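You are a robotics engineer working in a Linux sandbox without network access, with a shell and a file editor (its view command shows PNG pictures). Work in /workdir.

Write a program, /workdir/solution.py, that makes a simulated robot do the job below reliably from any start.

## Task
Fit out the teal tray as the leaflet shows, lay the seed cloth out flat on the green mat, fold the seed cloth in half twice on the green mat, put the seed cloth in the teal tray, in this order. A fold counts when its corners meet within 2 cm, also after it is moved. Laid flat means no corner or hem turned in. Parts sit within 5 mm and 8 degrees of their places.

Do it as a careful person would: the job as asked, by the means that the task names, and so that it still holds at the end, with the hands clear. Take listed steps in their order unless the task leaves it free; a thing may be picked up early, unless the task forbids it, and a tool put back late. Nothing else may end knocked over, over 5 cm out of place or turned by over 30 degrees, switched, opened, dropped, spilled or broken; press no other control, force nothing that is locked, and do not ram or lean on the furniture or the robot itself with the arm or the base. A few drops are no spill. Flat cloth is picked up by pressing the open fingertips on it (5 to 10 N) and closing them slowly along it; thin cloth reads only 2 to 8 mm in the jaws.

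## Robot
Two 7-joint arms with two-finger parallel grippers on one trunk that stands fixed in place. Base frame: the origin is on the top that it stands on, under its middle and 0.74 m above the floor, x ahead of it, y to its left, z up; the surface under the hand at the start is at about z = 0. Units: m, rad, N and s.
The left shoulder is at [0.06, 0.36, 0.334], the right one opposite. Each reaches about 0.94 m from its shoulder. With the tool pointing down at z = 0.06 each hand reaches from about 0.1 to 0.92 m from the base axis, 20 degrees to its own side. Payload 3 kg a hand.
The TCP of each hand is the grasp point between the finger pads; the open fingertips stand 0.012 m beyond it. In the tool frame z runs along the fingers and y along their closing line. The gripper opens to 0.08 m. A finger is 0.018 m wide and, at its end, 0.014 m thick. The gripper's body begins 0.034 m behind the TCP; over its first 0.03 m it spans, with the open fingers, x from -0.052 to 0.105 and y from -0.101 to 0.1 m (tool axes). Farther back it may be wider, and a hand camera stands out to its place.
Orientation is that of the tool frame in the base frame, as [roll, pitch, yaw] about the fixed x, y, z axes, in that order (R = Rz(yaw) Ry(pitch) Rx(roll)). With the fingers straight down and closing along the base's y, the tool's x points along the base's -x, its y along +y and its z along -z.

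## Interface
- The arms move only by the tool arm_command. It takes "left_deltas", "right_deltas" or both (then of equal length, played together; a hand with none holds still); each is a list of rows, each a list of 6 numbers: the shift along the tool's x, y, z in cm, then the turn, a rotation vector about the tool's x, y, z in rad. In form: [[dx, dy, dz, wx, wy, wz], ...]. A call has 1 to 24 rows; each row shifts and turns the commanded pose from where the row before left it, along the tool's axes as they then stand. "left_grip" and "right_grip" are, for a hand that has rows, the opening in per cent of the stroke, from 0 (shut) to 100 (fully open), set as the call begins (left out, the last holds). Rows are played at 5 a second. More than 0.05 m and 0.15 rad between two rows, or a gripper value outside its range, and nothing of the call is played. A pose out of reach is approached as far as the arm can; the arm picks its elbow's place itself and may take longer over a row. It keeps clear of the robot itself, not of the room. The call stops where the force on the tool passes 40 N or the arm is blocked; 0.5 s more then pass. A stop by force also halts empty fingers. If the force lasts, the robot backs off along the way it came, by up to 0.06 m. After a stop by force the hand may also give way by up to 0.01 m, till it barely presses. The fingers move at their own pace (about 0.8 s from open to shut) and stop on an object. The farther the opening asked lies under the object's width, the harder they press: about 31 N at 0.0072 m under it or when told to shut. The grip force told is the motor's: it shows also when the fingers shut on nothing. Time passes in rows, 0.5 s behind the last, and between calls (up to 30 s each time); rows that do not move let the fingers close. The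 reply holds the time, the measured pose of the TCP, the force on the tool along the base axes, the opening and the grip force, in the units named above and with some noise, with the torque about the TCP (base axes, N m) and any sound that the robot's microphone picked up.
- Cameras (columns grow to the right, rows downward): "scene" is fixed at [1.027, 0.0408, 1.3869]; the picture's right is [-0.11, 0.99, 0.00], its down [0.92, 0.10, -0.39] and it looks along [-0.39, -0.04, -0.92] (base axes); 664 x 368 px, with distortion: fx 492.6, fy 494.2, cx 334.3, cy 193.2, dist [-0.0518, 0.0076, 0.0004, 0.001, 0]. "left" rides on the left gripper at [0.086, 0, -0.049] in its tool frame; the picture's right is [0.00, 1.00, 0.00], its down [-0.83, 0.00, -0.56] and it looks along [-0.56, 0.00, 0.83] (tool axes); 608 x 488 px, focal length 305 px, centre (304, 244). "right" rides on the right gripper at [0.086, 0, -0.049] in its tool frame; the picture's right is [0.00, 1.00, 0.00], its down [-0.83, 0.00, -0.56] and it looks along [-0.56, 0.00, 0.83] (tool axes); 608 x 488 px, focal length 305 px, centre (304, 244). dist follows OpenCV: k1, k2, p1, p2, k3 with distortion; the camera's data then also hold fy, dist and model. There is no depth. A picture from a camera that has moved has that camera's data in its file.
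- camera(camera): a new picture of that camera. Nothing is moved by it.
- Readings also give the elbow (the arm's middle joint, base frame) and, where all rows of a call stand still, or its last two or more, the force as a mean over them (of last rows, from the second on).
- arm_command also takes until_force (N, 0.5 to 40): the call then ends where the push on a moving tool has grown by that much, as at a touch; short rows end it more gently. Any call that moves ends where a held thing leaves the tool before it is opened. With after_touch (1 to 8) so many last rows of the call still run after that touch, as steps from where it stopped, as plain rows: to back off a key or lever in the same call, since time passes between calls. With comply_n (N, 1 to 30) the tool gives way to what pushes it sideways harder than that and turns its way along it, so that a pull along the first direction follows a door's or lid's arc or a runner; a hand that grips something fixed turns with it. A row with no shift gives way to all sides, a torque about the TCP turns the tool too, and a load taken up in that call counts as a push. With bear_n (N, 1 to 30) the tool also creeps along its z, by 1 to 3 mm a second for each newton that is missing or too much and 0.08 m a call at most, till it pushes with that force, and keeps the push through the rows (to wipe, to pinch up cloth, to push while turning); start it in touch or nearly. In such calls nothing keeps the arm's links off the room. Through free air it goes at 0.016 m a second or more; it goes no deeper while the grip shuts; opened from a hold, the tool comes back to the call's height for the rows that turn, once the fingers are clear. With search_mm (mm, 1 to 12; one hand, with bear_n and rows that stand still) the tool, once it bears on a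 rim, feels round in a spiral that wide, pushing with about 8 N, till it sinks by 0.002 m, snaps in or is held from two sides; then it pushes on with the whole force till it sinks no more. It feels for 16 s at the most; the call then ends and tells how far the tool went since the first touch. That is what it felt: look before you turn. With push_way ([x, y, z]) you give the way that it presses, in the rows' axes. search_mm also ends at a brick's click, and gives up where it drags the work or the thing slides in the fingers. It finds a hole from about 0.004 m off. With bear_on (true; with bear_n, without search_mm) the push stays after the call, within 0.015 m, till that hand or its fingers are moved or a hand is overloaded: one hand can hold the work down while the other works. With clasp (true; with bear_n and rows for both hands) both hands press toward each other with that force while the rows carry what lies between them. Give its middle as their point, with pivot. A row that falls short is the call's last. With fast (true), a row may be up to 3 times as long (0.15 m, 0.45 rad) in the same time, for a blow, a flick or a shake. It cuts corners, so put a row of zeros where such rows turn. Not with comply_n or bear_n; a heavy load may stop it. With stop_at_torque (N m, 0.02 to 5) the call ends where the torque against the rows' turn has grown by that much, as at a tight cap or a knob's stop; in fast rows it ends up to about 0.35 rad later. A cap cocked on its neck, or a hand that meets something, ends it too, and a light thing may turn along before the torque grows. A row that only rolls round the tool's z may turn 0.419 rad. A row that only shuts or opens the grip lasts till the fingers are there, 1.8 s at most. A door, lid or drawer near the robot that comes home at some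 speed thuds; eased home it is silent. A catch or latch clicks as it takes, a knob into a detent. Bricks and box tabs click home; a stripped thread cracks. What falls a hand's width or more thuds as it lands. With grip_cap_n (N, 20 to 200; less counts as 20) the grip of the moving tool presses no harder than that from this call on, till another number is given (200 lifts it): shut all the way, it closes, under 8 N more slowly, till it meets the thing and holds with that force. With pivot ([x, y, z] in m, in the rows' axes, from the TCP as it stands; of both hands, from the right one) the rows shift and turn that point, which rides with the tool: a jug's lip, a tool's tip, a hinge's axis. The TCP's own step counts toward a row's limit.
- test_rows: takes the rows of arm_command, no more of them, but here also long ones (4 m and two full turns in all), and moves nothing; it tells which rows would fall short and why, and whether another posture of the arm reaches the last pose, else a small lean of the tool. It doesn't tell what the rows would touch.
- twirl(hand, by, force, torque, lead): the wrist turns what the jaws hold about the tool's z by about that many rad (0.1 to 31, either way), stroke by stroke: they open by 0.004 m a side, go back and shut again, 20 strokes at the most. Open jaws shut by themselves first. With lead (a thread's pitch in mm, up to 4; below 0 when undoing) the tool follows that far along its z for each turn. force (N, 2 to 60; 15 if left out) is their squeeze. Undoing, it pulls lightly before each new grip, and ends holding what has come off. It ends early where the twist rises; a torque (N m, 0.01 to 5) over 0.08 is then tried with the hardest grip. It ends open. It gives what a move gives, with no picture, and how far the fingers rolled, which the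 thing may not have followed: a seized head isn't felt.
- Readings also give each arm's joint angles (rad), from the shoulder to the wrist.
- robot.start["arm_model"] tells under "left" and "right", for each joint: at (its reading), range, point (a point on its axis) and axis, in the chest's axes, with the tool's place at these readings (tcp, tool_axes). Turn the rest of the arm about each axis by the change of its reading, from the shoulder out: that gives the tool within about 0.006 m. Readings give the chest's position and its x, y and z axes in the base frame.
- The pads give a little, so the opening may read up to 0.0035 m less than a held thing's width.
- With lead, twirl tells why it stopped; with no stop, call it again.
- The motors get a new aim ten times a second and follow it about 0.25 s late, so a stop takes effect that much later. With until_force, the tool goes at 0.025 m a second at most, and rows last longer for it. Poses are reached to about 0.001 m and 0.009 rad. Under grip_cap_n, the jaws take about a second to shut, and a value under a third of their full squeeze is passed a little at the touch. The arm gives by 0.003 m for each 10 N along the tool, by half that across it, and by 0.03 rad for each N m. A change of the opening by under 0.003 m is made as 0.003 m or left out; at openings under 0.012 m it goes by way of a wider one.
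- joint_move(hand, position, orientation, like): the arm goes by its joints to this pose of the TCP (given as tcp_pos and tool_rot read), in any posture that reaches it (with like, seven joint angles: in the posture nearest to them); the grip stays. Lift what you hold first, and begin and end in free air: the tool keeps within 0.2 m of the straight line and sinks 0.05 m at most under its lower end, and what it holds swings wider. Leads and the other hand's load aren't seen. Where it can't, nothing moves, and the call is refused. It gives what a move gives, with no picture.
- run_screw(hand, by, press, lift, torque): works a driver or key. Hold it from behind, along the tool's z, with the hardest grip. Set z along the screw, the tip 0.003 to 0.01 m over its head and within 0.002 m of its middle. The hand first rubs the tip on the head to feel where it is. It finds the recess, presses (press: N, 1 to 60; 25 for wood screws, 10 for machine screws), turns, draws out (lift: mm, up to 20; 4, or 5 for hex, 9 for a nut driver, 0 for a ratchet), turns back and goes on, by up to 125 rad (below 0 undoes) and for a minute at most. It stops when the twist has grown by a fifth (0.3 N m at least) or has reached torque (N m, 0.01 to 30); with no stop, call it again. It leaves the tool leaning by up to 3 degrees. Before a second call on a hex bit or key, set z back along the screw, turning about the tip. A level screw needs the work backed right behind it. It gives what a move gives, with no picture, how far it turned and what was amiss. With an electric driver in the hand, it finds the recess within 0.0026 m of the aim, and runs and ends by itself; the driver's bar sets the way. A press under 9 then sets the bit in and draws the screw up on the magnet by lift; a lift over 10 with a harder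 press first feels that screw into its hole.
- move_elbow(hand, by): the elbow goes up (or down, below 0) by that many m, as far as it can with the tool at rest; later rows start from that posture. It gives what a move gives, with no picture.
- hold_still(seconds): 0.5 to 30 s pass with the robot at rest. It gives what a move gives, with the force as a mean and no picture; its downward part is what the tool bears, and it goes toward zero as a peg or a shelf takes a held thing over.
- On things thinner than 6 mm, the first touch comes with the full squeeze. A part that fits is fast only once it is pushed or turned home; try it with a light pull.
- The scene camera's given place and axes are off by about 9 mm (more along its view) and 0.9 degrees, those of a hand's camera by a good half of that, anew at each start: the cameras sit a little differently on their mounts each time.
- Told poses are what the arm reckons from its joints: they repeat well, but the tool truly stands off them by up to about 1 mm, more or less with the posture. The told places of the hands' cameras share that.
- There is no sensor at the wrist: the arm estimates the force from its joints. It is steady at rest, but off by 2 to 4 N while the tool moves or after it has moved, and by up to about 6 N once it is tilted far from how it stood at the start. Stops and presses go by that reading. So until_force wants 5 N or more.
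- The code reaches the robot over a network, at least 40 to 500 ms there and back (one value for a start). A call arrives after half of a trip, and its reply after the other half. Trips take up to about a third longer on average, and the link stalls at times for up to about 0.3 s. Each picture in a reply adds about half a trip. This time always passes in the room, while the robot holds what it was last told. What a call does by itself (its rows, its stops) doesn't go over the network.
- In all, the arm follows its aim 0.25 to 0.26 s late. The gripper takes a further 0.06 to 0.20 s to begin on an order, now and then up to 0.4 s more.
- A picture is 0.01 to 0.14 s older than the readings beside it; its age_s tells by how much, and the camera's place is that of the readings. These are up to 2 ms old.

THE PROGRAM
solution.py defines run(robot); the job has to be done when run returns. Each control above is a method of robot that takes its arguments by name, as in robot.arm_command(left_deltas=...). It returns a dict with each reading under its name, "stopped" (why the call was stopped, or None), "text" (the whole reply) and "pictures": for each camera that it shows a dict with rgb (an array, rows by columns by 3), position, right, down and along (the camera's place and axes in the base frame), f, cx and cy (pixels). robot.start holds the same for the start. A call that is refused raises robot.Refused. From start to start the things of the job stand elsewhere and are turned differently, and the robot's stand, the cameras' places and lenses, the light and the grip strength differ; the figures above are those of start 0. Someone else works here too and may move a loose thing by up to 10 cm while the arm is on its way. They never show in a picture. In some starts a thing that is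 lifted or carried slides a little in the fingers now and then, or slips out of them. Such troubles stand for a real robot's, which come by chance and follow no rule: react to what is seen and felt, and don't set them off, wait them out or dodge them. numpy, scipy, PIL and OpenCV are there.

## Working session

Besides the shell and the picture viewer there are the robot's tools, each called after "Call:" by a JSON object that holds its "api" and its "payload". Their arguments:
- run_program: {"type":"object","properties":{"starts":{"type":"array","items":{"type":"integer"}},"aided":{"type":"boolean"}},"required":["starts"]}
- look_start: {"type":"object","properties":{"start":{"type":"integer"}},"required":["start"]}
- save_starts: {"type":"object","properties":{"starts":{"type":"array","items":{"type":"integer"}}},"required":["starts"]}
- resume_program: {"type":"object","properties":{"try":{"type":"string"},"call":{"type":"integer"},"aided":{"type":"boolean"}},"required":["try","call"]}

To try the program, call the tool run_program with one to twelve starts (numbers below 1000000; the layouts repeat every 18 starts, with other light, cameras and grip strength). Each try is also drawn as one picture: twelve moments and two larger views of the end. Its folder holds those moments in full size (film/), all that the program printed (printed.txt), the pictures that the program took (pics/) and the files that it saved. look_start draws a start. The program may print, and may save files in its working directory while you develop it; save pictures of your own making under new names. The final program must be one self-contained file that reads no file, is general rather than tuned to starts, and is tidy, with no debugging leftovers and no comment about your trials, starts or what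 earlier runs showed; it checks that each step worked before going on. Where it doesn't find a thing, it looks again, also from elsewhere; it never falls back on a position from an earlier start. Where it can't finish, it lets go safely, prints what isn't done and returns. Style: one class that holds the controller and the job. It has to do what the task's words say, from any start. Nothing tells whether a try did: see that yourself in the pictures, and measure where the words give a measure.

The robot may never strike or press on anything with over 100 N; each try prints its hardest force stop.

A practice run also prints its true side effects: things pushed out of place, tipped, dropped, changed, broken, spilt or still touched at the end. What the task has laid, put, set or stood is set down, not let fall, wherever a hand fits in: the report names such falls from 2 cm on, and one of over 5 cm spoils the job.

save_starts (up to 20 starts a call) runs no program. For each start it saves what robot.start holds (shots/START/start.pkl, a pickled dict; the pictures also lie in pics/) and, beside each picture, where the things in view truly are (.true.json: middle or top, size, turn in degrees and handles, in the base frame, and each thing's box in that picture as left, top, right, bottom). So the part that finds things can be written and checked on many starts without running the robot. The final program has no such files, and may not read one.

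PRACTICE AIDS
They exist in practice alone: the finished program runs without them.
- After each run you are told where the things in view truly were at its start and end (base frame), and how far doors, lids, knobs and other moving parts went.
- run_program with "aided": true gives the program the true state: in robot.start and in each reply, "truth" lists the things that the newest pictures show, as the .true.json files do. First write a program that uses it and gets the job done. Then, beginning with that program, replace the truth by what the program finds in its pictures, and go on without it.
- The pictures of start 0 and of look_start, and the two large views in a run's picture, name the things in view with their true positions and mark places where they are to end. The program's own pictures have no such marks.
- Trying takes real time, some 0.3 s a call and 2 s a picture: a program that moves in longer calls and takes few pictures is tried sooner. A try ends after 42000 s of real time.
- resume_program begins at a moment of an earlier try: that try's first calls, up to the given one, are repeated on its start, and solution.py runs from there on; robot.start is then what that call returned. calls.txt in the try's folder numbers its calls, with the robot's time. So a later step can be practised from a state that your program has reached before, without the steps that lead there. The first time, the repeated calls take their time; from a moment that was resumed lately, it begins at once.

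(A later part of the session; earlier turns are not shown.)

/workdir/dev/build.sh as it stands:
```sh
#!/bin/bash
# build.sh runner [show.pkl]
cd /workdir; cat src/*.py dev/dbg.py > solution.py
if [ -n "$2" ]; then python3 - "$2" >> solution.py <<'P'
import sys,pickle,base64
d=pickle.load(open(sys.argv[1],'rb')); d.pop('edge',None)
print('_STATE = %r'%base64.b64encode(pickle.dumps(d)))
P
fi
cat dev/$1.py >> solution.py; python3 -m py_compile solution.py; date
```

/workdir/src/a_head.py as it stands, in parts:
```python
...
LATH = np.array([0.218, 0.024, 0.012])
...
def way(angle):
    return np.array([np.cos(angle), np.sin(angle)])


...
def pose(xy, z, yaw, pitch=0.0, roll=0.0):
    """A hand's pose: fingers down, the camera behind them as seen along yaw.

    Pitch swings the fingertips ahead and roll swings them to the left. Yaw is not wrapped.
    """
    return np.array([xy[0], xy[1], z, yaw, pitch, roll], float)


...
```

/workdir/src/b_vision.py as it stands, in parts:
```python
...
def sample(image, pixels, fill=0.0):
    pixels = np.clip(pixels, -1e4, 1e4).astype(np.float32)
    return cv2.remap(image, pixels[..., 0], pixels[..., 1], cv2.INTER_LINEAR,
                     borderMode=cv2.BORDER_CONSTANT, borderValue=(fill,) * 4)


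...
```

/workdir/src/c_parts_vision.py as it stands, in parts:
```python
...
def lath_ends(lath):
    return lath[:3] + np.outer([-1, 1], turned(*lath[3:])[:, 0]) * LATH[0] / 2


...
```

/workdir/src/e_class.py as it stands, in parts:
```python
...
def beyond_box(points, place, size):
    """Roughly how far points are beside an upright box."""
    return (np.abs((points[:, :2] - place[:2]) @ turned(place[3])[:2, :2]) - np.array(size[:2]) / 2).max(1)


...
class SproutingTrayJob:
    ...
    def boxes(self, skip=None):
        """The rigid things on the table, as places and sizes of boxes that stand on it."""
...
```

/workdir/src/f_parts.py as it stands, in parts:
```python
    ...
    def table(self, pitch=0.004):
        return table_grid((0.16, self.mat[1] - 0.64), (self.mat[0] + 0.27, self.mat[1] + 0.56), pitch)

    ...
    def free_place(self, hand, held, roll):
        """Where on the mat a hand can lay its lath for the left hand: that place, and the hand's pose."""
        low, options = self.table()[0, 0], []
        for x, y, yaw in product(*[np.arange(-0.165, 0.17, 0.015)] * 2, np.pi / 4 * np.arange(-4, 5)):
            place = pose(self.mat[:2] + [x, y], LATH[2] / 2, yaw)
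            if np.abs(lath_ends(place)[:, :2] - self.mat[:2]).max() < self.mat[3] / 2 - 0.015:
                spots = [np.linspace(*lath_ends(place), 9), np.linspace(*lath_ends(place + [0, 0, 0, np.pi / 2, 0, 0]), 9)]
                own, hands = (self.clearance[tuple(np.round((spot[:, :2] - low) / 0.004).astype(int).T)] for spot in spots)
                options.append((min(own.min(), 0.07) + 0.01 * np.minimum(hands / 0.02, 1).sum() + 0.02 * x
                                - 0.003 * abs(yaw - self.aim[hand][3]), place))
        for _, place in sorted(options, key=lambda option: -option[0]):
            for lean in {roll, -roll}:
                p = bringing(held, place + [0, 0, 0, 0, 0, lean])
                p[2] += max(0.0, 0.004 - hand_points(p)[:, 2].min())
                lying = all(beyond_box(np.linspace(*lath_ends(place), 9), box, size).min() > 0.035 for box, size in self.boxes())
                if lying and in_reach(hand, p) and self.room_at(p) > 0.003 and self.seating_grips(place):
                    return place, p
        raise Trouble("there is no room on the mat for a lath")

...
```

```bash
cd /workdir; cut -c1-200 runs/030_start0/log.txt; tail runs/030_start0/printed.txt
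```

```text
  17.9 round board [ 0.508 -0.316  0.004 -0.018] rt20
   tray [518.6 325.2] 3.8 ([0.519, 0.325, 0.016], 94.0)
     lath [ 540. -289.   20.] [-1.  1.  2.] None
     lath [ 463. -450.   11.] [40. -4. -7.] None
     lath [ 538. -343.   20.] [-1. -0. -7.] None
     lath [ 484. -207.    9.] [ -3.  -1. -24.] None
   hover right [ 1.4  0.9 -8.6] 0.66 bite 9.0 open 46 s 0
  37.9 lowered   r [ 541 -288   29] F[-2 -1  2] w46.1 g0 |  rt32
  39.0 shut      r [ 541 -288   29] F[-2 -1  2] w23.2 g31 |  rt33
  41.2 lifted    r [ 541 -288   98] F[ 2 -1  0] w23.2 g31 |  rt36
  File "solution.py", line 945, in lay_lath
    place, goal = self.free_place(hand, held, 0.62 * on_edge)
                  ~~~~~~~~~~~~~~~^^^^^^^^^^^^^^^^^^^^^^^^^^^^
  File "solution.py", line 930, in free_place
    own, hands = (self.clearance[tuple(np.round((spot[:, :2] - low) / 0.004).astype(int).T)] for spot in spots)
    ^^^^^^^^^^
  File "solution.py", line 930, in <genexpr>
    own, hands = (self.clearance[tuple(np.round((spot[:, :2] - low) / 0.004).astype(int).T)] for spot in spots)
                  ~~~~~~~~~~~~~~^^^^^^^^^^^^^^^^^^^^^^^^^^^^^^^^^^^^^^^^^^^^^^^^^^^^^^^^^^^^
IndexError: index 156 is out of bounds for axis 0 with size 155
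```

```bash
cd /workdir; python3 - <<'P'
s=open('src/f_parts.py').read()
old=s[s.index("        low, options = self.table()[0, 0], []"):s.index("            for lean in {roll, -roll}:")]
s=s.replace(old,'''        places = np.array([pose(self.mat[:2] + [x, y], LATH[2] / 2, yaw)
                           for x, y, yaw in product(*[np.arange(-0.165, 0.17, 0.015)] * 2, np.pi / 4 * np.arange(-4, 5))])
        along, across = (places[:, None, :2] + np.linspace(-0.109, 0.109, 9)[:, None] * way(places[:, 3] + turn).T[:, None]
                         for turn in (0.0, np.pi / 2))
        own, hands = (sample(self.clearance, (spots - self.table()[0, 0])[..., ::-1] / 0.004, 1.0) for spots in (along, across))
        worth = (np.minimum(own.min(1), 0.07) + 0.01 * np.minimum(hands / 0.02, 1).sum(1)
                 - 0.003 * np.abs(places[:, 3] - self.aim[hand][3]))
        for k in np.argsort(-worth):
            place = places[k]
            if (own[k].min() < 0.02 or np.abs(along[k] - self.mat[:2]).max() > self.mat[3] / 2 - 0.015
                    or any(beyond_box(along[k], box, size).min() < 0.035 for box, size in self.boxes())):
                continue
''')
s=s.replace("                lying = all(beyond_box(np.linspace(*lath_ends(place), 9), box, size).min() > 0.035 for box, size in self.boxes())\n","").replace("if lying and in_reach","if in_reach")
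open('src/f_parts.py','w').write(s)
P
dev/build.sh r_parts
```

```text
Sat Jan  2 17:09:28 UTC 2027
```

Call:
{"api": "run_program", "payload": {"starts": [0,4], "aided": true}}

```text
start 0: the program crashed; ended at 581 s after 365 calls; force stops 0; side effects: none; picture: runs/031_start0/film.png
truly, at the start (base frame, m): teal tray middle [0.513, 0.325, 0.016], turned 94.0 degrees; bamboo lath middle [0.463, -0.451, 0.012], turned 130.0 degrees; bamboo lath middle [0.539, -0.345, 0.022], turned 89.0 degrees; bamboo lath middle [0.54, -0.291, 0.022], turned 89.0 degrees; bamboo lath middle [0.484, -0.207, 0.01], turned -92.0 degrees; seed cloth middle [0.461, -0.041, 0.025], its own corners [[0.562, -0.03, 0.008], [0.491, -0.025, 0.001], [0.372, -0.034, 0.001], [0.482, -0.079, 0.03]], 14% lying open; green mat top [0.51, 0.005, 0.0], turned 90.0 degrees; teal tray top [0.519, 0.325, 0.016], turned 94.0 degrees; parts board middle [0.51, -0.318, 0.014], turned 89.0 degrees; leaflet middle [0.202, 0.034, 0.133], turned 77.0 degrees
truly, at the end (base frame, m): teal tray middle [0.512, 0.325, 0.016], turned 94.0 degrees; bamboo lath middle [0.52, 0.299, 0.01], turned 94.0 degrees; bamboo lath middle [0.516, 0.351, 0.01], turned -86.0 degrees; bamboo lath middle [0.511, 0.404, 0.01], turned 94.0 degrees; bamboo lath middle [0.522, 0.247, 0.01], turned -86.0 degrees; white seed label middle [0.371, -0.286, 0.049], turned 89.0 degrees; seed cloth middle [0.461, -0.041, 0.025], its own corners [[0.562, -0.03, 0.008], [0.491, -0.025, 0.001], [0.372, -0.034, 0.001], [0.482, -0.079, 0.03]], 14% lying open; green mat top [0.51, 0.005, 0.0], turned 90.0 degrees; teal tray top [0.519, 0.325, 0.016], turned 94.0 degrees; parts board middle [0.51,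 -0.318, 0.014], turned 89.0 degrees
the label could not be taken
Traceback (most recent call last):
  File "solution.py", line 1439, in run
    NOTE(*[t for t in job._truth or [] if 'cloth' not in t['name'] and 'mat' not in t['name']], sep='\n')
    ~~~~^^^^^^^^^^^^^^^^^^^^^^^^^^^^^^^^^^^^^^^^^^^^^^^^^^^^^^^^^^^^^^^^^^^^^^^^^^^^^^^^^^^^^^^^^^^^^^^^^
TypeError: NOTE() got an unexpected keyword argument 'sep'

start 4: the program crashed; ended at 1173 s after 602 calls; force stops 0; side effects: none; picture: runs/031_start4/film.png
truly, at the start (base frame, m): teal tray middle [0.522, 0.372, 0.016], turned 94.0 degrees; bamboo lath middle [0.356, -0.233, 0.006], turned 4.0 degrees; bamboo lath middle [0.56, -0.287, 0.022], turned 90.0 degrees; bamboo lath middle [0.56, -0.233, 0.022], turned 90.0 degrees; bamboo lath middle [0.577, -0.146, 0.012], turned 175.0 degrees; white seed label middle [0.391, -0.23, 0.049], turned 90.0 degrees; seed cloth middle [0.447, 0.104, 0.026], its own corners [[0.55, 0.122, 0.013], [0.466, 0.117, 0.001], [0.357, 0.12, 0.001], [0.464, 0.063, 0.04]], 15% lying open; green mat top [0.51, 0.055, 0.0], turned 90.0 degrees; teal tray top [0.528, 0.372, 0.016], turned 94.0 degrees; parts board middle [0.53, -0.26, 0.014], turned 90.0 degrees
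truly, at the end (base frame, m): teal tray middle [0.522, 0.372, 0.016], turned 94.0 degrees; bamboo lath middle [0.356, -0.233, 0.006], turned 4.0 degrees; bamboo lath middle [0.56, -0.287, 0.022], turned 90.0 degrees; bamboo lath middle [0.46, -0.082, 0.006], turned 90.0 degrees; bamboo lath middle [0.577, -0.146, 0.012], turned 175.0 degrees; white seed label middle [0.391, -0.23, 0.049], turned 90.0 degrees; seed cloth middle [0.447, 0.104, 0.026], its own corners [[0.55, 0.122, 0.013], [0.466, 0.117, 0.001], [0.357, 0.12, 0.001], [0.464, 0.063, 0.04]], 15% lying open; green mat top [0.51, 0.055, 0.0], turned 90.0 degrees; teal tray top [0.528, 0.372, 0.016], turned 94.0 degrees; parts board middle [0.53, -0.26, 0.014], turned 90.0 degrees
the laths are not all in their slots
Traceback (most recent call last):
  File "solution.py", line 1439, in run
    NOTE(*[t for t in job._truth or [] if 'cloth' not in t['name'] and 'mat' not in t['name']], sep='\n')
    ~~~~^^^^^^^^^^^^^^^^^^^^^^^^^^^^^^^^^^^^^^^^^^^^^^^^^^^^^^^^^^^^^^^^^^^^^^^^^^^^^^^^^^^^^^^^^^^^^^^^^
TypeError: NOTE() got an unexpected keyword argument 'sep'
```

```bash
cd /workdir; cut -c1-200 runs/031_start0/log.txt | head -130; tail runs/031_start0/printed.txt
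```

```text
  17.9 round board [ 0.508 -0.316  0.004 -0.019] rt19
   tray [519.  325.2] 3.6 ([0.519, 0.325, 0.016], 94.0)
     lath [ 540. -289.   20.] [-1.  1.  1.] None
     lath [ 463. -450.   10.] [40. -4. -3.] None
     lath [ 538. -343.   19.] [-1. -0. -7.] None
     lath [ 482. -206.    8.] [ -3.  -1. -24.] None
   hover right [ 1.3  1.  -7.9] 0.64 bite 9.0 open 46 s 0
  37.3 lowered   r [ 541 -288   30] F[0 0 2] w46.1 g0 |  rt31
  38.5 shut      r [ 541 -288   30] F[0 0 2] w23.2 g30 |  rt32
  40.6 lifted    r [ 541 -288   97] F[0 0 1] w23.2 g31 |  rt35
   stage [0.509 0.14  0.006 0.    0.    0.   ] [0.509 0.14  0.016 0.    0.    0.   ]
  47.9 lowered   r [508 140  15] F[0 1 2] w23.2 g31 |  rt42
   hover left [ 0.6 -0.3 -9.8] 0.67 bite 9.0 open 46 s 40
  64.9 lowered   l [470 140  15] F[0 1 1] w46.1 g0 |  rt53
  66.6 shut      l [470 140  15] F[0 1 1] w23.2 g31 |  rt55
  68.7 lifted    l [469 141  83] F[-1  1 -2] w23.2 g31 |  rt57
   tray [519.6 325.3] 3.6 ([0.519, 0.325, 0.016], 94.0)
   in hand [ 42.2  -0.  -13.2  -8.7   4.    0. ] 1.0
   stayed [-4.2  0.5 16.3] 0.85
  79.1 lowered   l [472 400  21] F[-1  0  0] w23.2 g31 |  rt70
   short -2.3
  91.1 round board [ 0.508 -0.316  0.004 -0.019] rt85
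   tray [518.2 326.1] 3.3 ([0.519, 0.326, 0.016], 94.0)
     lath [ 463. -450.   10.] [40. -4. -6.] None
     lath [513. 404.   8.] [4. 1. 6.] 0.078
     lath [ 539. -343.   19.] [-1.  0. -7.] None
     lath [ 484. -206.    6.] [-2.  1. 25.] None
   hover right [ 1.9  1.3 -5.5] 0.59 bite 9.0 open 46 s -30
 110.5 lowered   r [ 570 -343   29] F[0 0 1] w46.1 g0 |  rt97
 111.7 shut      r [ 569 -343   29] F[0 0 1] w23.2 g31 |  rt98
 113.8 lifted    r [ 569 -343   97] F[0 0 0] w23.2 g31 |  rt100
   stage [0.539 0.17  0.006 0.    0.    0.   ] [0.569 0.17  0.016 0.    0.    0.   ]
 121.5 lowered   r [568 170  16] F[-1 -2  1] w23.2 g31 |  rt108
   hover left [-1.3 -0.8 11.1] 0.74 bite 9.0 open 46 s 40
 141.2 lowered   l [578 169  16] F[0 0 2] w45.9 g0 |  rt121
 142.9 shut      l [578 169  16] F[0 1 1] w23.2 g31 |  rt123
 145.0 lifted    l [578 170  84] F[ 0  0 -3] w23.2 g31 |  rt125
   tray [519.  326.3] 3.5 ([0.519, 0.326, 0.016], 94.0)
   in hand [40.6  0.1 -9.9 -7.2  5.7  0. ] 0.64
   stayed [-0.   0.4 12.5] 0.52
 160.3 lowered   l [477 349  20] F[-1  1  3] w23.2 g31 | stopped in row 9 (left hand): the force on the tool changed by as much as was asked; the commanded pose now li rt142
   short -0.1
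 172.3 round board [ 0.508 -0.315  0.004 -0.019] rt156
   tray [518.2 326.4] 3.4 ([0.519, 0.326, 0.016], 94.0)
     lath [ 463. -449.   10.] [40. -4. -2.] None
     lath [510. 404.   9.] [ 3. -1.  5.] 0.078
     lath [514. 351.   9.] [ 3. -1. -3.] 0.026
     lath [ 484. -206.    6.] [-2.  1. 26.] None
   hover right [-2.5 -2.9 -3.5] 0.97 bite 9.0 open 46 s 15
 191.9 lowered   r [ 448 -460   18] F[-2 -1  2] w46.1 g0 |  rt168
 193.6 shut      r [ 448 -460   18] F[-1 -1  3] w23.2 g31 |  rt170
 195.7 lifted    r [ 448 -460   87] F[-1 -1  0] w23.2 g30 |  rt172
   stage [0.524 0.14  0.006 0.    0.    0.   ] [0.509 0.14  0.016 0.    0.    0.   ]
 204.9 lowered   r [510 142  17] F[1 0 1] w23.2 g31 |  rt183
   hover left [ 4.3  1.2 -4. ] 0.7 bite 9.0 open 46 s 40
 222.1 lowered   l [488 140  16] F[-1  0  2] w45.6 g0 |  rt194
 223.8 shut      l [488 140  16] F[-1  0  1] w23.2 g31 |  rt196
 225.9 lifted    l [489 141  84] F[-2  1 -1] w23.2 g30 |  rt198
   tray [518.6 326.4] 3.4 ([0.519, 0.326, 0.016], 94.0)
   in hand [39.4  0.7 -7.8 -1.1 -0.8  0. ] 0.64
   stayed [ -0.    0.1 -13.9] 0.62
 236.6 lowered   l [482 297  20] F[0 2 3] w23.2 g31 | stopped in row 8 (left hand): the force on the tool changed by as much as was asked; the commanded pose now li rt211
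   short 2.0
 249.6 round board [ 0.508 -0.315  0.004 -0.019] rt225
   tray [518.3 326. ] 3.4 ([0.519, 0.326, 0.016], 94.0)
     lath [513. 404.   8.] [ 3.  1. -1.] 0.078
     lath [514. 351.   9.] [ 3. -2. -1.] 0.026
     lath [ 484. -206.    7.] [-2.  1. 25.] None
     lath [520. 298.   8.] [  4.   0. -13.] -0.026
TROUBLE no loose lath can be reached
 264.1 round board [ 0.507 -0.315  0.004 -0.019] rt240
   tray [518.2 325.6] 3.4 ([0.519, 0.326, 0.016], 94.0)
     lath [514. 403.   9.] [4. 1. 3.] 0.078
     lath [ 481. -207.   11.] [-2.  0.  8.] None
     lath [521. 299.  11.] [  4.   0. -11.] -0.026
     lath [518. 351.  12.] [ 4. -0. -7.] 0.026
   hover left [ 3.4 -0.8 -2.8] 0.85 bite 7.2 open 46 s 40
 284.3 lowered   l [ 443 -207   22] F[-1  0  2] w46.1 g0 |  rt252
 285.4 shut      l [ 444 -207   25] F[-1  1  4] w23.9 g31 |  rt253
 287.6 lifted    l [ 442 -206   90] F[-1  1 -1] w23.9 g31 |  rt255
   tray [505.5 325.3] 3.8 ([0.519, 0.326, 0.016], 94.0)
   in hand [ 42.6  -0.4  -8.8   0.5 -91.8  -0. ] 0.68
   stayed [ 11.2   0.6 -19.4] 0.7
   tray [505.3 325.5] 2.7 ([0.519, 0.326, 0.016], 94.0)
   in hand [  41.8   -0.2   -3.8    3.3 -157.2   -0. ] 0.64
   stayed [-0.   0.6 13.5] 0.45
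 302.3 lowered   l [469 245  42] F[0 1 0] w23.2 g31 | stopped in row 6 (left hand): the force on the tool changed by as much as was asked; the commanded pose now li rt271
   short 22.2
   tray [518.6 326.1] 3.5 ([0.519, 0.326, 0.016], 94.0)
   in hand [ 34.7  -3.1 -31.8 -41.2 241.8  -0. ] 0.33
   stage [0.524 0.14  0.006 0.    0.    0.   ] [0.484 0.14  0.018 0.    0.    0.   ]
 313.1 lowered   l [484 140  18] F[0 0 2] w23.1 g31 | stopped in row 4 (left hand): the force on the tool changed by as much as was asked; the commanded pose now li rt286
 326.1 round board [ 0.507 -0.316  0.004 -0.018] rt300
   tray [518.5 326.1] 3.4 ([0.519, 0.326, 0.016], 94.0)
     lath [513. 404.   8.] [ 3.  1. -1.] 0.078
     lath [514. 351.   9.] [ 4. -2. -1.] 0.026
     lath [521. 299.   8.] [  4.   0. -12.] -0.026
     lath [523. 142.   6.] [ 0.  0. -3.] None
   hover left [ 1.7 -0.3 -6. ] 0.7 bite 9.0 open 46 s 40
 345.9 lowered   l [485 142  15] F[0 1 0] w46.1 g0 |  rt313
 346.9 shut      l [485 142  15] F[0 0 0] w23.2 g31 |  rt314
 349.0 lifted    l [484 142  84] F[ 0 -1 -1] w23.2 g31 |  rt316
   tray [518.6 326.2] 3.5 ([0.519, 0.326, 0.016], 94.0)
   in hand [ 34.6   0.8  -5.8   0.8 -13.2  -0. ] 0.32
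   stage [ 0.569 -0.16   0.006  0.     0.     0.   ] [ 0.529 -0.16   0.015  0.     0.     0.   ]
 361.6 lowered   l [ 530 -160   15] F[0 0 4] w23.2 g31 |  rt330
 373.7 round board [ 0.508 -0.316  0.004 -0.019] rt345
   tray [518.5 326.3] 3.5 ([0.519, 0.326, 0.016], 94.0)
     lath [510. 403.   9.] [ 3. -2.  1.] 0.078
     lath [514. 351.   9.] [ 4. -1. -1.] 0.026
     lath [ 568. -160.    6.] [0. 0. 9.] None
     lath [521. 299.   8.] [  4.   0. -12.] -0.026
   hover left [ 1.4 -0.2 -3.6] 0.88 bite 9.0 open 46 s 40
 394.5 lowered   l [ 530 -160   17] F[0 0 1] w46.1 g0 |  rt358
 396.1 shut      l [ 530 -160   17] F[0 0 1] w23.2 g31 |  rt359
 398.3 lifted    l [ 529 -159   85] F[-1  0  0] w23.2 g31 |  rt362
   tray [518.7 326.4] 3.4 ([0.519, 0.326, 0.016], 94.0)
   in hand [  31.5   -7.5  -30.1 -105.1  258.    -0. ] 0.37
   stage [0.554 0.155 0.006 0.    0.    0.   ] [0.514 0.155 0.016 0.    0.    0.   ]
 409.9 lowered   l [515 154  17] F[0 0 1] w23.2 g31 | stopped in row 4 (left hand): the force on the tool changed by as much as was asked; the commanded pose now li rt375
 422.6 round board [ 0.508 -0.316  0.004 -0.019] rt390
   tray [518.2 326.1] 3.5 ([0.519, 0.326, 0.016], 94.0)
     lath [510. 403.   8.] [ 3. -1.  0.] 0.078
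     lath [514. 351.   8.] [ 4. -1. -2.] 0.026
     lath [520. 298.   8.] [  4.  -0. -12.] -0.026
     lath [553. 153.   7.] [ 0.  0. -3.] None
   hover left [ 1.2  0.9 -6.2] 0.7 bite 9.0 open 46 s 40
 442.9 lowered   l [513 154  16] F[0 0 2] w46.1 g0 |  rt403
 444.1 shut      l [513 154  15] F[0 0 2] w23.2 g31 |  rt403
 446.4 lifted    l [514 155  83] F[ 0  0 -1] w23.2 g31 |  rt406
the label could not be taken
Traceback (most recent call last):
  File "solution.py", line 1439, in run
    NOTE(*[t for t in job._truth or [] if 'cloth' not in t['name'] and 'mat' not in t['name']], sep='\n')
    ~~~~^^^^^^^^^^^^^^^^^^^^^^^^^^^^^^^^^^^^^^^^^^^^^^^^^^^^^^^^^^^^^^^^^^^^^^^^^^^^^^^^^^^^^^^^^^^^^^^^^
TypeError: NOTE() got an unexpected keyword argument 'sep'
```

```bash
cd /workdir; cut -c1-170 runs/031_start0/log.txt | tail -n +131 | grep -v "  lath" | tail -40; echo ----; cut -c1-170 runs/031_start4/log.txt | grep -v "  lath" | head -50
```

```text
   tray [518.5 326.7] 3.4 ([0.519, 0.326, 0.016], 94.0)
   in hand [ 35.8  -0.1 -11.5  -5.7 -12.1  -0. ] 0.4
   stage [ 0.569 -0.16   0.006  0.     0.     0.   ] [ 0.529 -0.16   0.015  0.     0.     0.   ]
 458.9 lowered   l [ 529 -160   15] F[0 0 1] w23.2 g31 |  rt421
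 472.9 round board [ 0.508 -0.316  0.004 -0.019] rt436
   tray [518.2 326. ] 3.4 ([0.519, 0.326, 0.016], 94.0)
   hover left [ 0.6 -0.9 -3.5] 0.95 bite 9.0 open 46 s 40
 492.4 lowered   l [539 -83 152] F[0 0 1] w46.1 g0 |  rt448
TROUBLE a lath could not be taken
 504.1 round board [ 0.507 -0.316  0.004 -0.017] rt462
   tray [518.1 325.7] 3.4 ([0.519, 0.326, 0.016], 94.0)
   hover left [ 1.7 -0.1 -3.8] 0.6 bite 9.0 open 46 s 40
 526.8 lowered   l [ 530 -161   18] F[-1  0  2] w46.1 g0 |  rt476
 528.4 shut      l [ 530 -161   18] F[-1  0  2] w23.2 g31 |  rt477
 530.5 lifted    l [ 530 -161   86] F[-1  0 -2] w23.2 g31 |  rt479
   tray [518.4 326.7] 3.4 ([0.519, 0.326, 0.016], 94.0)
   in hand [ 39.9   0.9  -6.8  -1.9 -21.1   0. ] 0.54
   stayed [-0.5 -0.  -0. ] 0.9
 542.7 lowered   l [483 245  21] F[0 1 0] w23.2 g31 | stopped in row 8 (left hand): the force on the tool changed by as much as was asked; the commanded pose now li rt494
   short 3.7
 555.4 round board [ 0.508 -0.316  0.004 -0.019] rt509
   tray [518.3 325.1] 3.6 ([0.519, 0.325, 0.016], 94.0)
   label [ 370.2 -289.3   74.   -11.4  -49.6    1.5] 0.61 [{'name': 'white seed label', 'centre': [0.371, -0.286, 0.049], 'size': [0.056, 0.002, 0.082], 'yaw': 89.0, 'til
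   label [ 374.3 -269.6   74.  -128.8   50.7 -811.9] 0.46 [{'name': 'white seed label', 'centre': [0.371, -0.286, 0.049], 'size': [0.056, 0.002, 0.082], 'yaw': 89.0, 'til
 574.5 lowered   l [ 462 -104  179] F[ 0  1 -1] w79.9 g0 |  rt522
TROUBLE the label could not be taken
----
  25.4 round board [ 0.529 -0.259  0.004  0.002] rt24
   tray [527.8 373.1] 3.8 ([0.528, 0.372, 0.016], 94.0)
   hover left [-0.6  0.2 -4.9] 0.65 bite 9.0 open 46 s 40
  49.9 lowered   l [ 519 -230   30] F[-2 -1  0] w46.1 g0 |  rt38
  51.5 shut      l [ 519 -230   30] F[-2 -1  1] w23.0 g37 |  rt40
  54.4 lifted    l [ 519 -230   98] F[-1 -1  0] w23.0 g37 |  rt43
   tray [513.6 372.4] 3.9 ([0.528, 0.372, 0.016], 94.0)
   in hand [ 41.7   0.3 -12.2  -7.5   2.2  -0. ] 1.0
   stayed [ 16.9  -0.2 -13.3] 1.0
   tray [513.5 372.3] 3.8 ([0.528, 0.372, 0.016], 94.0)
   in hand [ 41.2   0.5 -12.4  -7.5   2.2  -0. ] 0.73
   stayed [ 17.3  -0.2 -14.4] 1.0
   tray [513.9 372.5] 3.8 ([0.528, 0.372, 0.016], 94.0)
   in hand [ 41.9   0.9 -12.6  -5.3   5.5  -0. ] 0.83
   stayed [ 16.7  -0.3 -13.8] 1.0
   stage [ 0.54  -0.08   0.006  0.     0.     0.   ] [ 0.5   -0.08   0.015  0.     0.     0.   ]
  88.3 lowered   l [498 -79  14] F[-3  0  5] w23.0 g37 |  rt80
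 106.5 round board [ 0.529 -0.259  0.004  0.002] rt97
   tray [527.8 373.2] 3.8 ([0.528, 0.372, 0.016], 94.0)
   hover left [0.  1.1 3.6] 0.73 bite 9.0 open 46 s 40
 130.9 lowered   l [499 -78  16] F[-1  0  3] w46.1 g0 |  rt112
 132.5 shut      l [499 -78  16] F[-2  0  2] w23.0 g37 |  rt113
 135.3 lifted    l [498 -78  84] F[ 0 -1 -1] w23.0 g37 |  rt116
   tray [513.7 372.5] 3.9 ([0.528, 0.372, 0.016], 94.0)
   in hand [ 41.5   0.5 -13.8  -5.5  16.9  -0. ] 1.0
   stayed [ 16.8  -0.1 -14.6] 1.0
   tray [513.7 372.4] 3.9 ([0.528, 0.372, 0.016], 94.0)
   in hand [ 41.2   0.4 -15.   -4.3  23.3  -0. ] 0.9
   stayed [ 17.    0.1 -16.3] 0.96
   tray [513.7 372.4] 3.9 ([0.528, 0.372, 0.016], 94.0)
   in hand [ 41.7  -0.2 -15.   -4.9  27.6  -0. ] 0.93
   stayed [ 16.3  -0.2 -13.3] 0.96
   stage [ 0.675  0.1    0.006 -1.571  0.     0.   ] [ 0.675  0.14   0.015 -1.571  0.     0.   ]
 167.9 lowered   l [674 140  16] F[-2  0  1] w23.0 g37 |  rt152
 184.5 round board [ 0.529 -0.259  0.004  0.002] rt168
   tray [528.2 373.4] 3.8 ([0.528, 0.372, 0.016], 94.0)
   hover left [0.4 0.8 1.3] 0.9 bite 9.0 open 46 s 40
 205.7 lowered   l [675 138  17] F[-1  0 -1] w46.1 g0 |  rt182
 207.7 shut      l [675 137  17] F[-2  0 -1] w23.0 g37 |  rt184
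 210.6 lifted    l [675 138  86] F[-1 -1 -1] w23.0 g37 |  rt187
   tray [514.2 372.7] 3.9 ([0.528, 0.372, 0.016], 94.0)
   in hand [ 39.5   0.8 -15.1   5.2  22.1  -0. ] 0.8
   stayed [ 17.2  -0.4 -18.4] 0.88
   tray [513.8 372.6] 3.9 ([0.528, 0.372, 0.016], 94.0)
   in hand [ 39.6   0.1 -15.5   4.   24.7  -0. ] 0.93
   stayed [ 17.7  -0.1 -17.4] 0.88
   tray [514.  372.6] 3.9 ([0.528, 0.372, 0.016], 94.0)
   in hand [ 39.4   0.9 -15.3   4.4  25.   -0. ] 0.8
   stayed [ 17.9  -0.3 -21.4] 0.83
   stage [ 0.54  -0.08   0.006  0.     0.     0.   ] [ 0.5   -0.08   0.016  0.     0.     0.   ]
```

```bash
cd /workdir; ls runs/031_start0/pics | grep png | tr '\n' ' ' | cut -c1-3000; grep -n "" runs/031_start0/calls.txt | sed -n '30,60p' | cut -c1-150
```

```text
000_left.png 000_right.png 000_scene.png 002_left.png 003_right.png 005_left.png 006_right.png 009_left.png 010_right.png 012_left.png 013_right.png 016_left.png 017_right.png 019_left.png 020_right.png 026_right.png 046_left.png 056_left.png 059_left.png 061_left.png 070_left.png 071_right.png 073_left.png 074_right.png 077_left.png 078_right.png 084_right.png 105_left.png 116_left.png 118_left.png 120_left.png 128_left.png 129_right.png 132_left.png 133_right.png 135_left.png 136_right.png 141_right.png 161_left.png 169_left.png 172_left.png 174_left.png 182_left.png 183_right.png 185_left.png 186_right.png 188_left.png 189_right.png 192_left.png 193_right.png 195_left.png 196_right.png 198_left.png 199_right.png 205_left.png 214_left.png 216_left.png 219_left.png 221_left.png 226_left.png 228_left.png 237_left.png 238_right.png 240_left.png 241_right.png 243_left.png 245_right.png 250_left.png 259_left.png 261_left.png 270_left.png 271_right.png 273_left.png 274_right.png 276_left.png 277_right.png 283_left.png 291_left.png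 294_left.png 302_left.png 303_right.png 305_left.png 306_right.png 308_left.png 309_right.png 315_left.png 323_left.png 326_left.png 334_left.png 335_right.png 337_left.png 338_right.png 340_left.png 341_right.png 347_left.png 355_left.png 356_right.png 358_left.png 359_right.png 362_left.png 363_right.png 368_left.png 377_left.png 379_left.png 381_left.png 388_left.png 389_right.png 391_left.png 392_right.png 394_left.png 395_right.png 401_left.png 403_left.png 410_left.png 
30:30 46.5 s arm_command
31:31 47.9 s arm_command
32:32 49.1 s arm_command
33:33 50.2 s arm_command
34:34 51.0 s arm_command
35:35 52.4 s arm_command
36:36 56.7 s arm_command
37:37 60.7 s arm_command
38:38 60.7 s camera
39:39 62.0 s arm_command
40:40 63.4 s arm_command
41:41 64.9 s arm_command
42:42 66.6 s arm_command
43:43 67.5 s arm_command
44:44 68.7 s arm_command
45:45 71.3 s arm_command
46:46 71.3 s camera
47:47 72.8 s arm_command
48:48 72.9 s camera
49:49 75.7 s arm_command
50:50 75.7 s camera
51:51 76.8 s arm_command
52:52 79.1 s arm_command
53:53 80.6 s arm_command
54:54 82.0 s arm_command
55:55 83.1 s arm_command
56:56 85.5 s arm_command
57:57 85.5 s camera
58:58 85.6 s camera
59:59 88.3 s arm_command
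60:60 88.3 s camera
```

```bash
cd /workdir; ls; wc -l src/* dev/*; cat dev/build.sh; cat dev/dbg.py
```

```text
__pycache__
dev
pics
runs
shots
solution.py
src
start0
v
   143 src/a_head.py
   167 src/b_vision.py
   140 src/c_parts_vision.py
   152 src/d_cloth_vision.py
   188 src/e_class.py
   277 src/f_parts.py
   274 src/g_cloth.py
    52 dev/base.py
    10 dev/build.sh
    68 dev/cal006.pkl
    87 dev/dbg.py
    22 dev/e1.py
    23 dev/e2.py
    18 dev/e3.py
    22 dev/e4.py
    11 dev/last.sh
    13 dev/mont.py
    16 dev/r_cloth.py
     5 dev/r_flat.py
    11 dev/r_parts.py
    17 dev/t_cal.py
    20 dev/t_cl.py
    24 dev/t_pair.py
    22 dev/t_parts.py
    26 dev/t_size.py
    35 dev/tools.py
    28 dev/x1.py
    28 dev/x2.py
    12 dev/x3.py
    45 dev/x4.py
    46 dev/x5.py
    22 dev/x6.py
    60 dev/x7.py
    52 dev/x8.py
    47 dev/x9.py
    21 dev/y1.py
  2204 total
#!/bin/bash
# build.sh runner [show.pkl]
cd /workdir; cat src/*.py dev/dbg.py > solution.py
if [ -n "$2" ]; then python3 - "$2" >> solution.py <<'P'
import sys,pickle,base64
d=pickle.load(open(sys.argv[1],'rb')); d.pop('edge',None)
print('_STATE = %r'%base64.b64encode(pickle.dumps(d)))
P
fi
cat dev/$1.py >> solution.py; python3 -m py_compile solution.py; date

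import pickle, time
_T0 = time.time()
_N = [0]
def LOG(tag, job, hands=HANDS):
    s = job.state
    print('%6.1f %-9s' % (s['time'], tag), *['%s %s F%s w%.1f g%.0f |' % (h[0], np.round(np.array(s[h + '_tcp_pos']) * 1000).astype(int), np.round(job.force(h)).astype(int), job.width(h) * 1000, s[h + '_grasp_force']) for h in hands], (s['stopped'] or '')[:110], 'rt%d' % (time.time() - _T0), file=open('log.txt', 'a'))
def NOTE(*a):
    print(*a, file=open('log.txt', 'a'))
_look = SproutingTrayJob.look
def look(self, hand):
    cam = self.robot.camera
    class R:
        def camera(_, camera):
            r = cam(camera=camera); self._truth = r.get('truth'); return r
    robot, self.robot = self.robot, R()
    try: v = _look(self, hand)
    finally: self.robot = robot
    self._views = getattr(self, '_views', [])[-3:] + [v]
    return v
SproutingTrayJob.look = look
def TRUE(job, name='seed cloth'):
    return [t for t in (getattr(job, '_truth', None) or []) if t['name'] == name]
def SHOW(job, edge, poses={}, text='', dy=0):
    _N[0] += 1
    lo = job.mat[:2] - [0.23, 0.25 - dy]
    grid = table_grid(lo, job.mat[:2] + [0.23, 0.25 + dy], 0.001)
    a, b = [sample(v.rgb, project(v, at(grid, 0.002))) for v in job._views[-2:]]
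    im = np.clip(np.where(grid[..., 1:] > job.mat[1], a, b), 0, 255).astype(np.uint8)
    px = lambda p: (int(round((p[1] - lo[1]) * 1000)), int(round((p[0] - lo[0]) * 1000)))
    if edge is not None:
        for p in edge[::2]: cv2.circle(im, px(p), 0, (0, 0, 255), -1)
        for t in cloth_tips(edge):
            cv2.putText(im, '%d %.1f' % (t.angle, t.corner), px(t.point), 0, 0.4, (0, 0, 160), 1)
        text += ' area %.2f' % (area_of(edge) / CLOTH ** 2)
        sh = shape_of(edge); NOTE('   shape', np.round(sh.sides * 1000), 'blunt %.0f dent %.0f bulge %.0f' % (sh.bluntest, sh.dent * 1000, sh.bulge * 1000))
    for h, p in poses.items():
        d = tool_axes(p)[:2, 1] * 0.022
        cv2.line(im, px(p[:2] - d), px(p[:2] + d), (255, 0, 0) if h == 'left' else (255, 0, 255), 2)
        cv2.line(im, px(p[:2]), px(p[:2] + tool_axes(p)[:2, 0] * 0.05), (255, 0, 0) if h == 'left' else (255, 0, 255), 1)
    tr = TRUE(job)
    for t in tr:
        for k, c in enumerate(t['own_corners']): cv2.circle(im, px(c), 4, (255, 120, 0), 2)
        text += ' open %.2f' % t['lies_open']
        NOTE('   corners', np.round(np.array(t['own_corners']) * 1000).astype(int).tolist(), t['lies_open'], t['top_z'])
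    cv2.putText(im, '%d %s' % (_N[0], text), (3, 452), 0, 0.7, (255, 255, 0), 2)
    cv2.imwrite('show_%02d.png' % _N[0], im[..., ::-1])
    pickle.dump(dict(edge=edge, truth=tr, mat=job.mat, leaflet=job.leaflet, gains=job.gains, mounts=job.mounts, tray=job.tray, poses=poses, aim=job.aim), open('show_%02d.pkl' % _N[0], 'wb'))
    NOTE('show', _N[0], text)
def RESUME(robot):
    import base64
    d = pickle.loads(base64.b64decode(_STATE))
    job = SproutingTrayJob.__new__(SproutingTrayJob)
    st = robot.hold_still(seconds=0.5)
    job.__init__(SimpleNamespace(start=st)); job.robot = robot
    for k in ('mat', 'leaflet', 'gains', 'mounts', 'tray', 'aim'): setattr(job, k, d[k])
    job.aim = {h: job.measured(h) for h in HANDS}
    job._truth = d['truth']
    return job
_S = [0]
def SNAP(job, tag, cams=HANDS):
    _S[0] += 1
    ims = []
    for c in cams:
        r = job.robot.camera(camera=c)
        if r.get('truth'): job._truth = r['truth']
        im = np.array(r['pictures'][c]['rgb'])
        im = im[130:450, 104:504] if c != 'scene' else cv2.resize(im, (577, 320))
        ims.append(im)
    im = np.ascontiguousarray(np.hstack(ims)[..., ::-1])
    cv2.putText(im, '%d %s' % (_S[0], tag), (3, 310), 0, 0.6, (0, 0, 255), 2)
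    cv2.imwrite('snap_%02d.png' % _S[0], im)
    for t in TRUE(job): NOTE('   snap', _S[0], tag, np.round(np.array(t['own_corners']) * 1000).astype(int).tolist(), t['lies_open'], t['top_z'])
def CORNERS(job):
    return np.array(TRUE(job)[0]['own_corners'])[:, :2]
def TRUE_TRAY(job):
    for st in (job._truth or []), (job.robot.start.get('truth') or []):
        for t in st:
            if t['name'] == 'teal tray' and 'centre' in t:
                yaw = np.radians(t['yaw'] - 90); job.tray = pose(np.array(t['centre'][:2]) + 0.007 * way(yaw), 0.0155, yaw); return
def TRAYERR(job):
    tt = [t for t in TRUE(job, 'teal tray') if 'top' in t]
    NOTE('   tray', np.round(job.tray[:2] * 1000, 1), '%.1f' % np.degrees(job.tray[3]), *[(t['top'], t['yaw']) for t in tt])
def PARTS(job):
    NOTE('%6.1f round' % job.state['time'], 'board', None if job.board is None else np.round(job.board[:4], 3), 'rt%d' % (time.time() - _T0))
    if job.tray is not None: TRAYERR(job)
    for l in job.laths: NOTE('     lath', np.round(l[:3] * 1000), np.round(np.degrees(l[3:])), None if job.tray is None else slot_of(l, job.tray))
```

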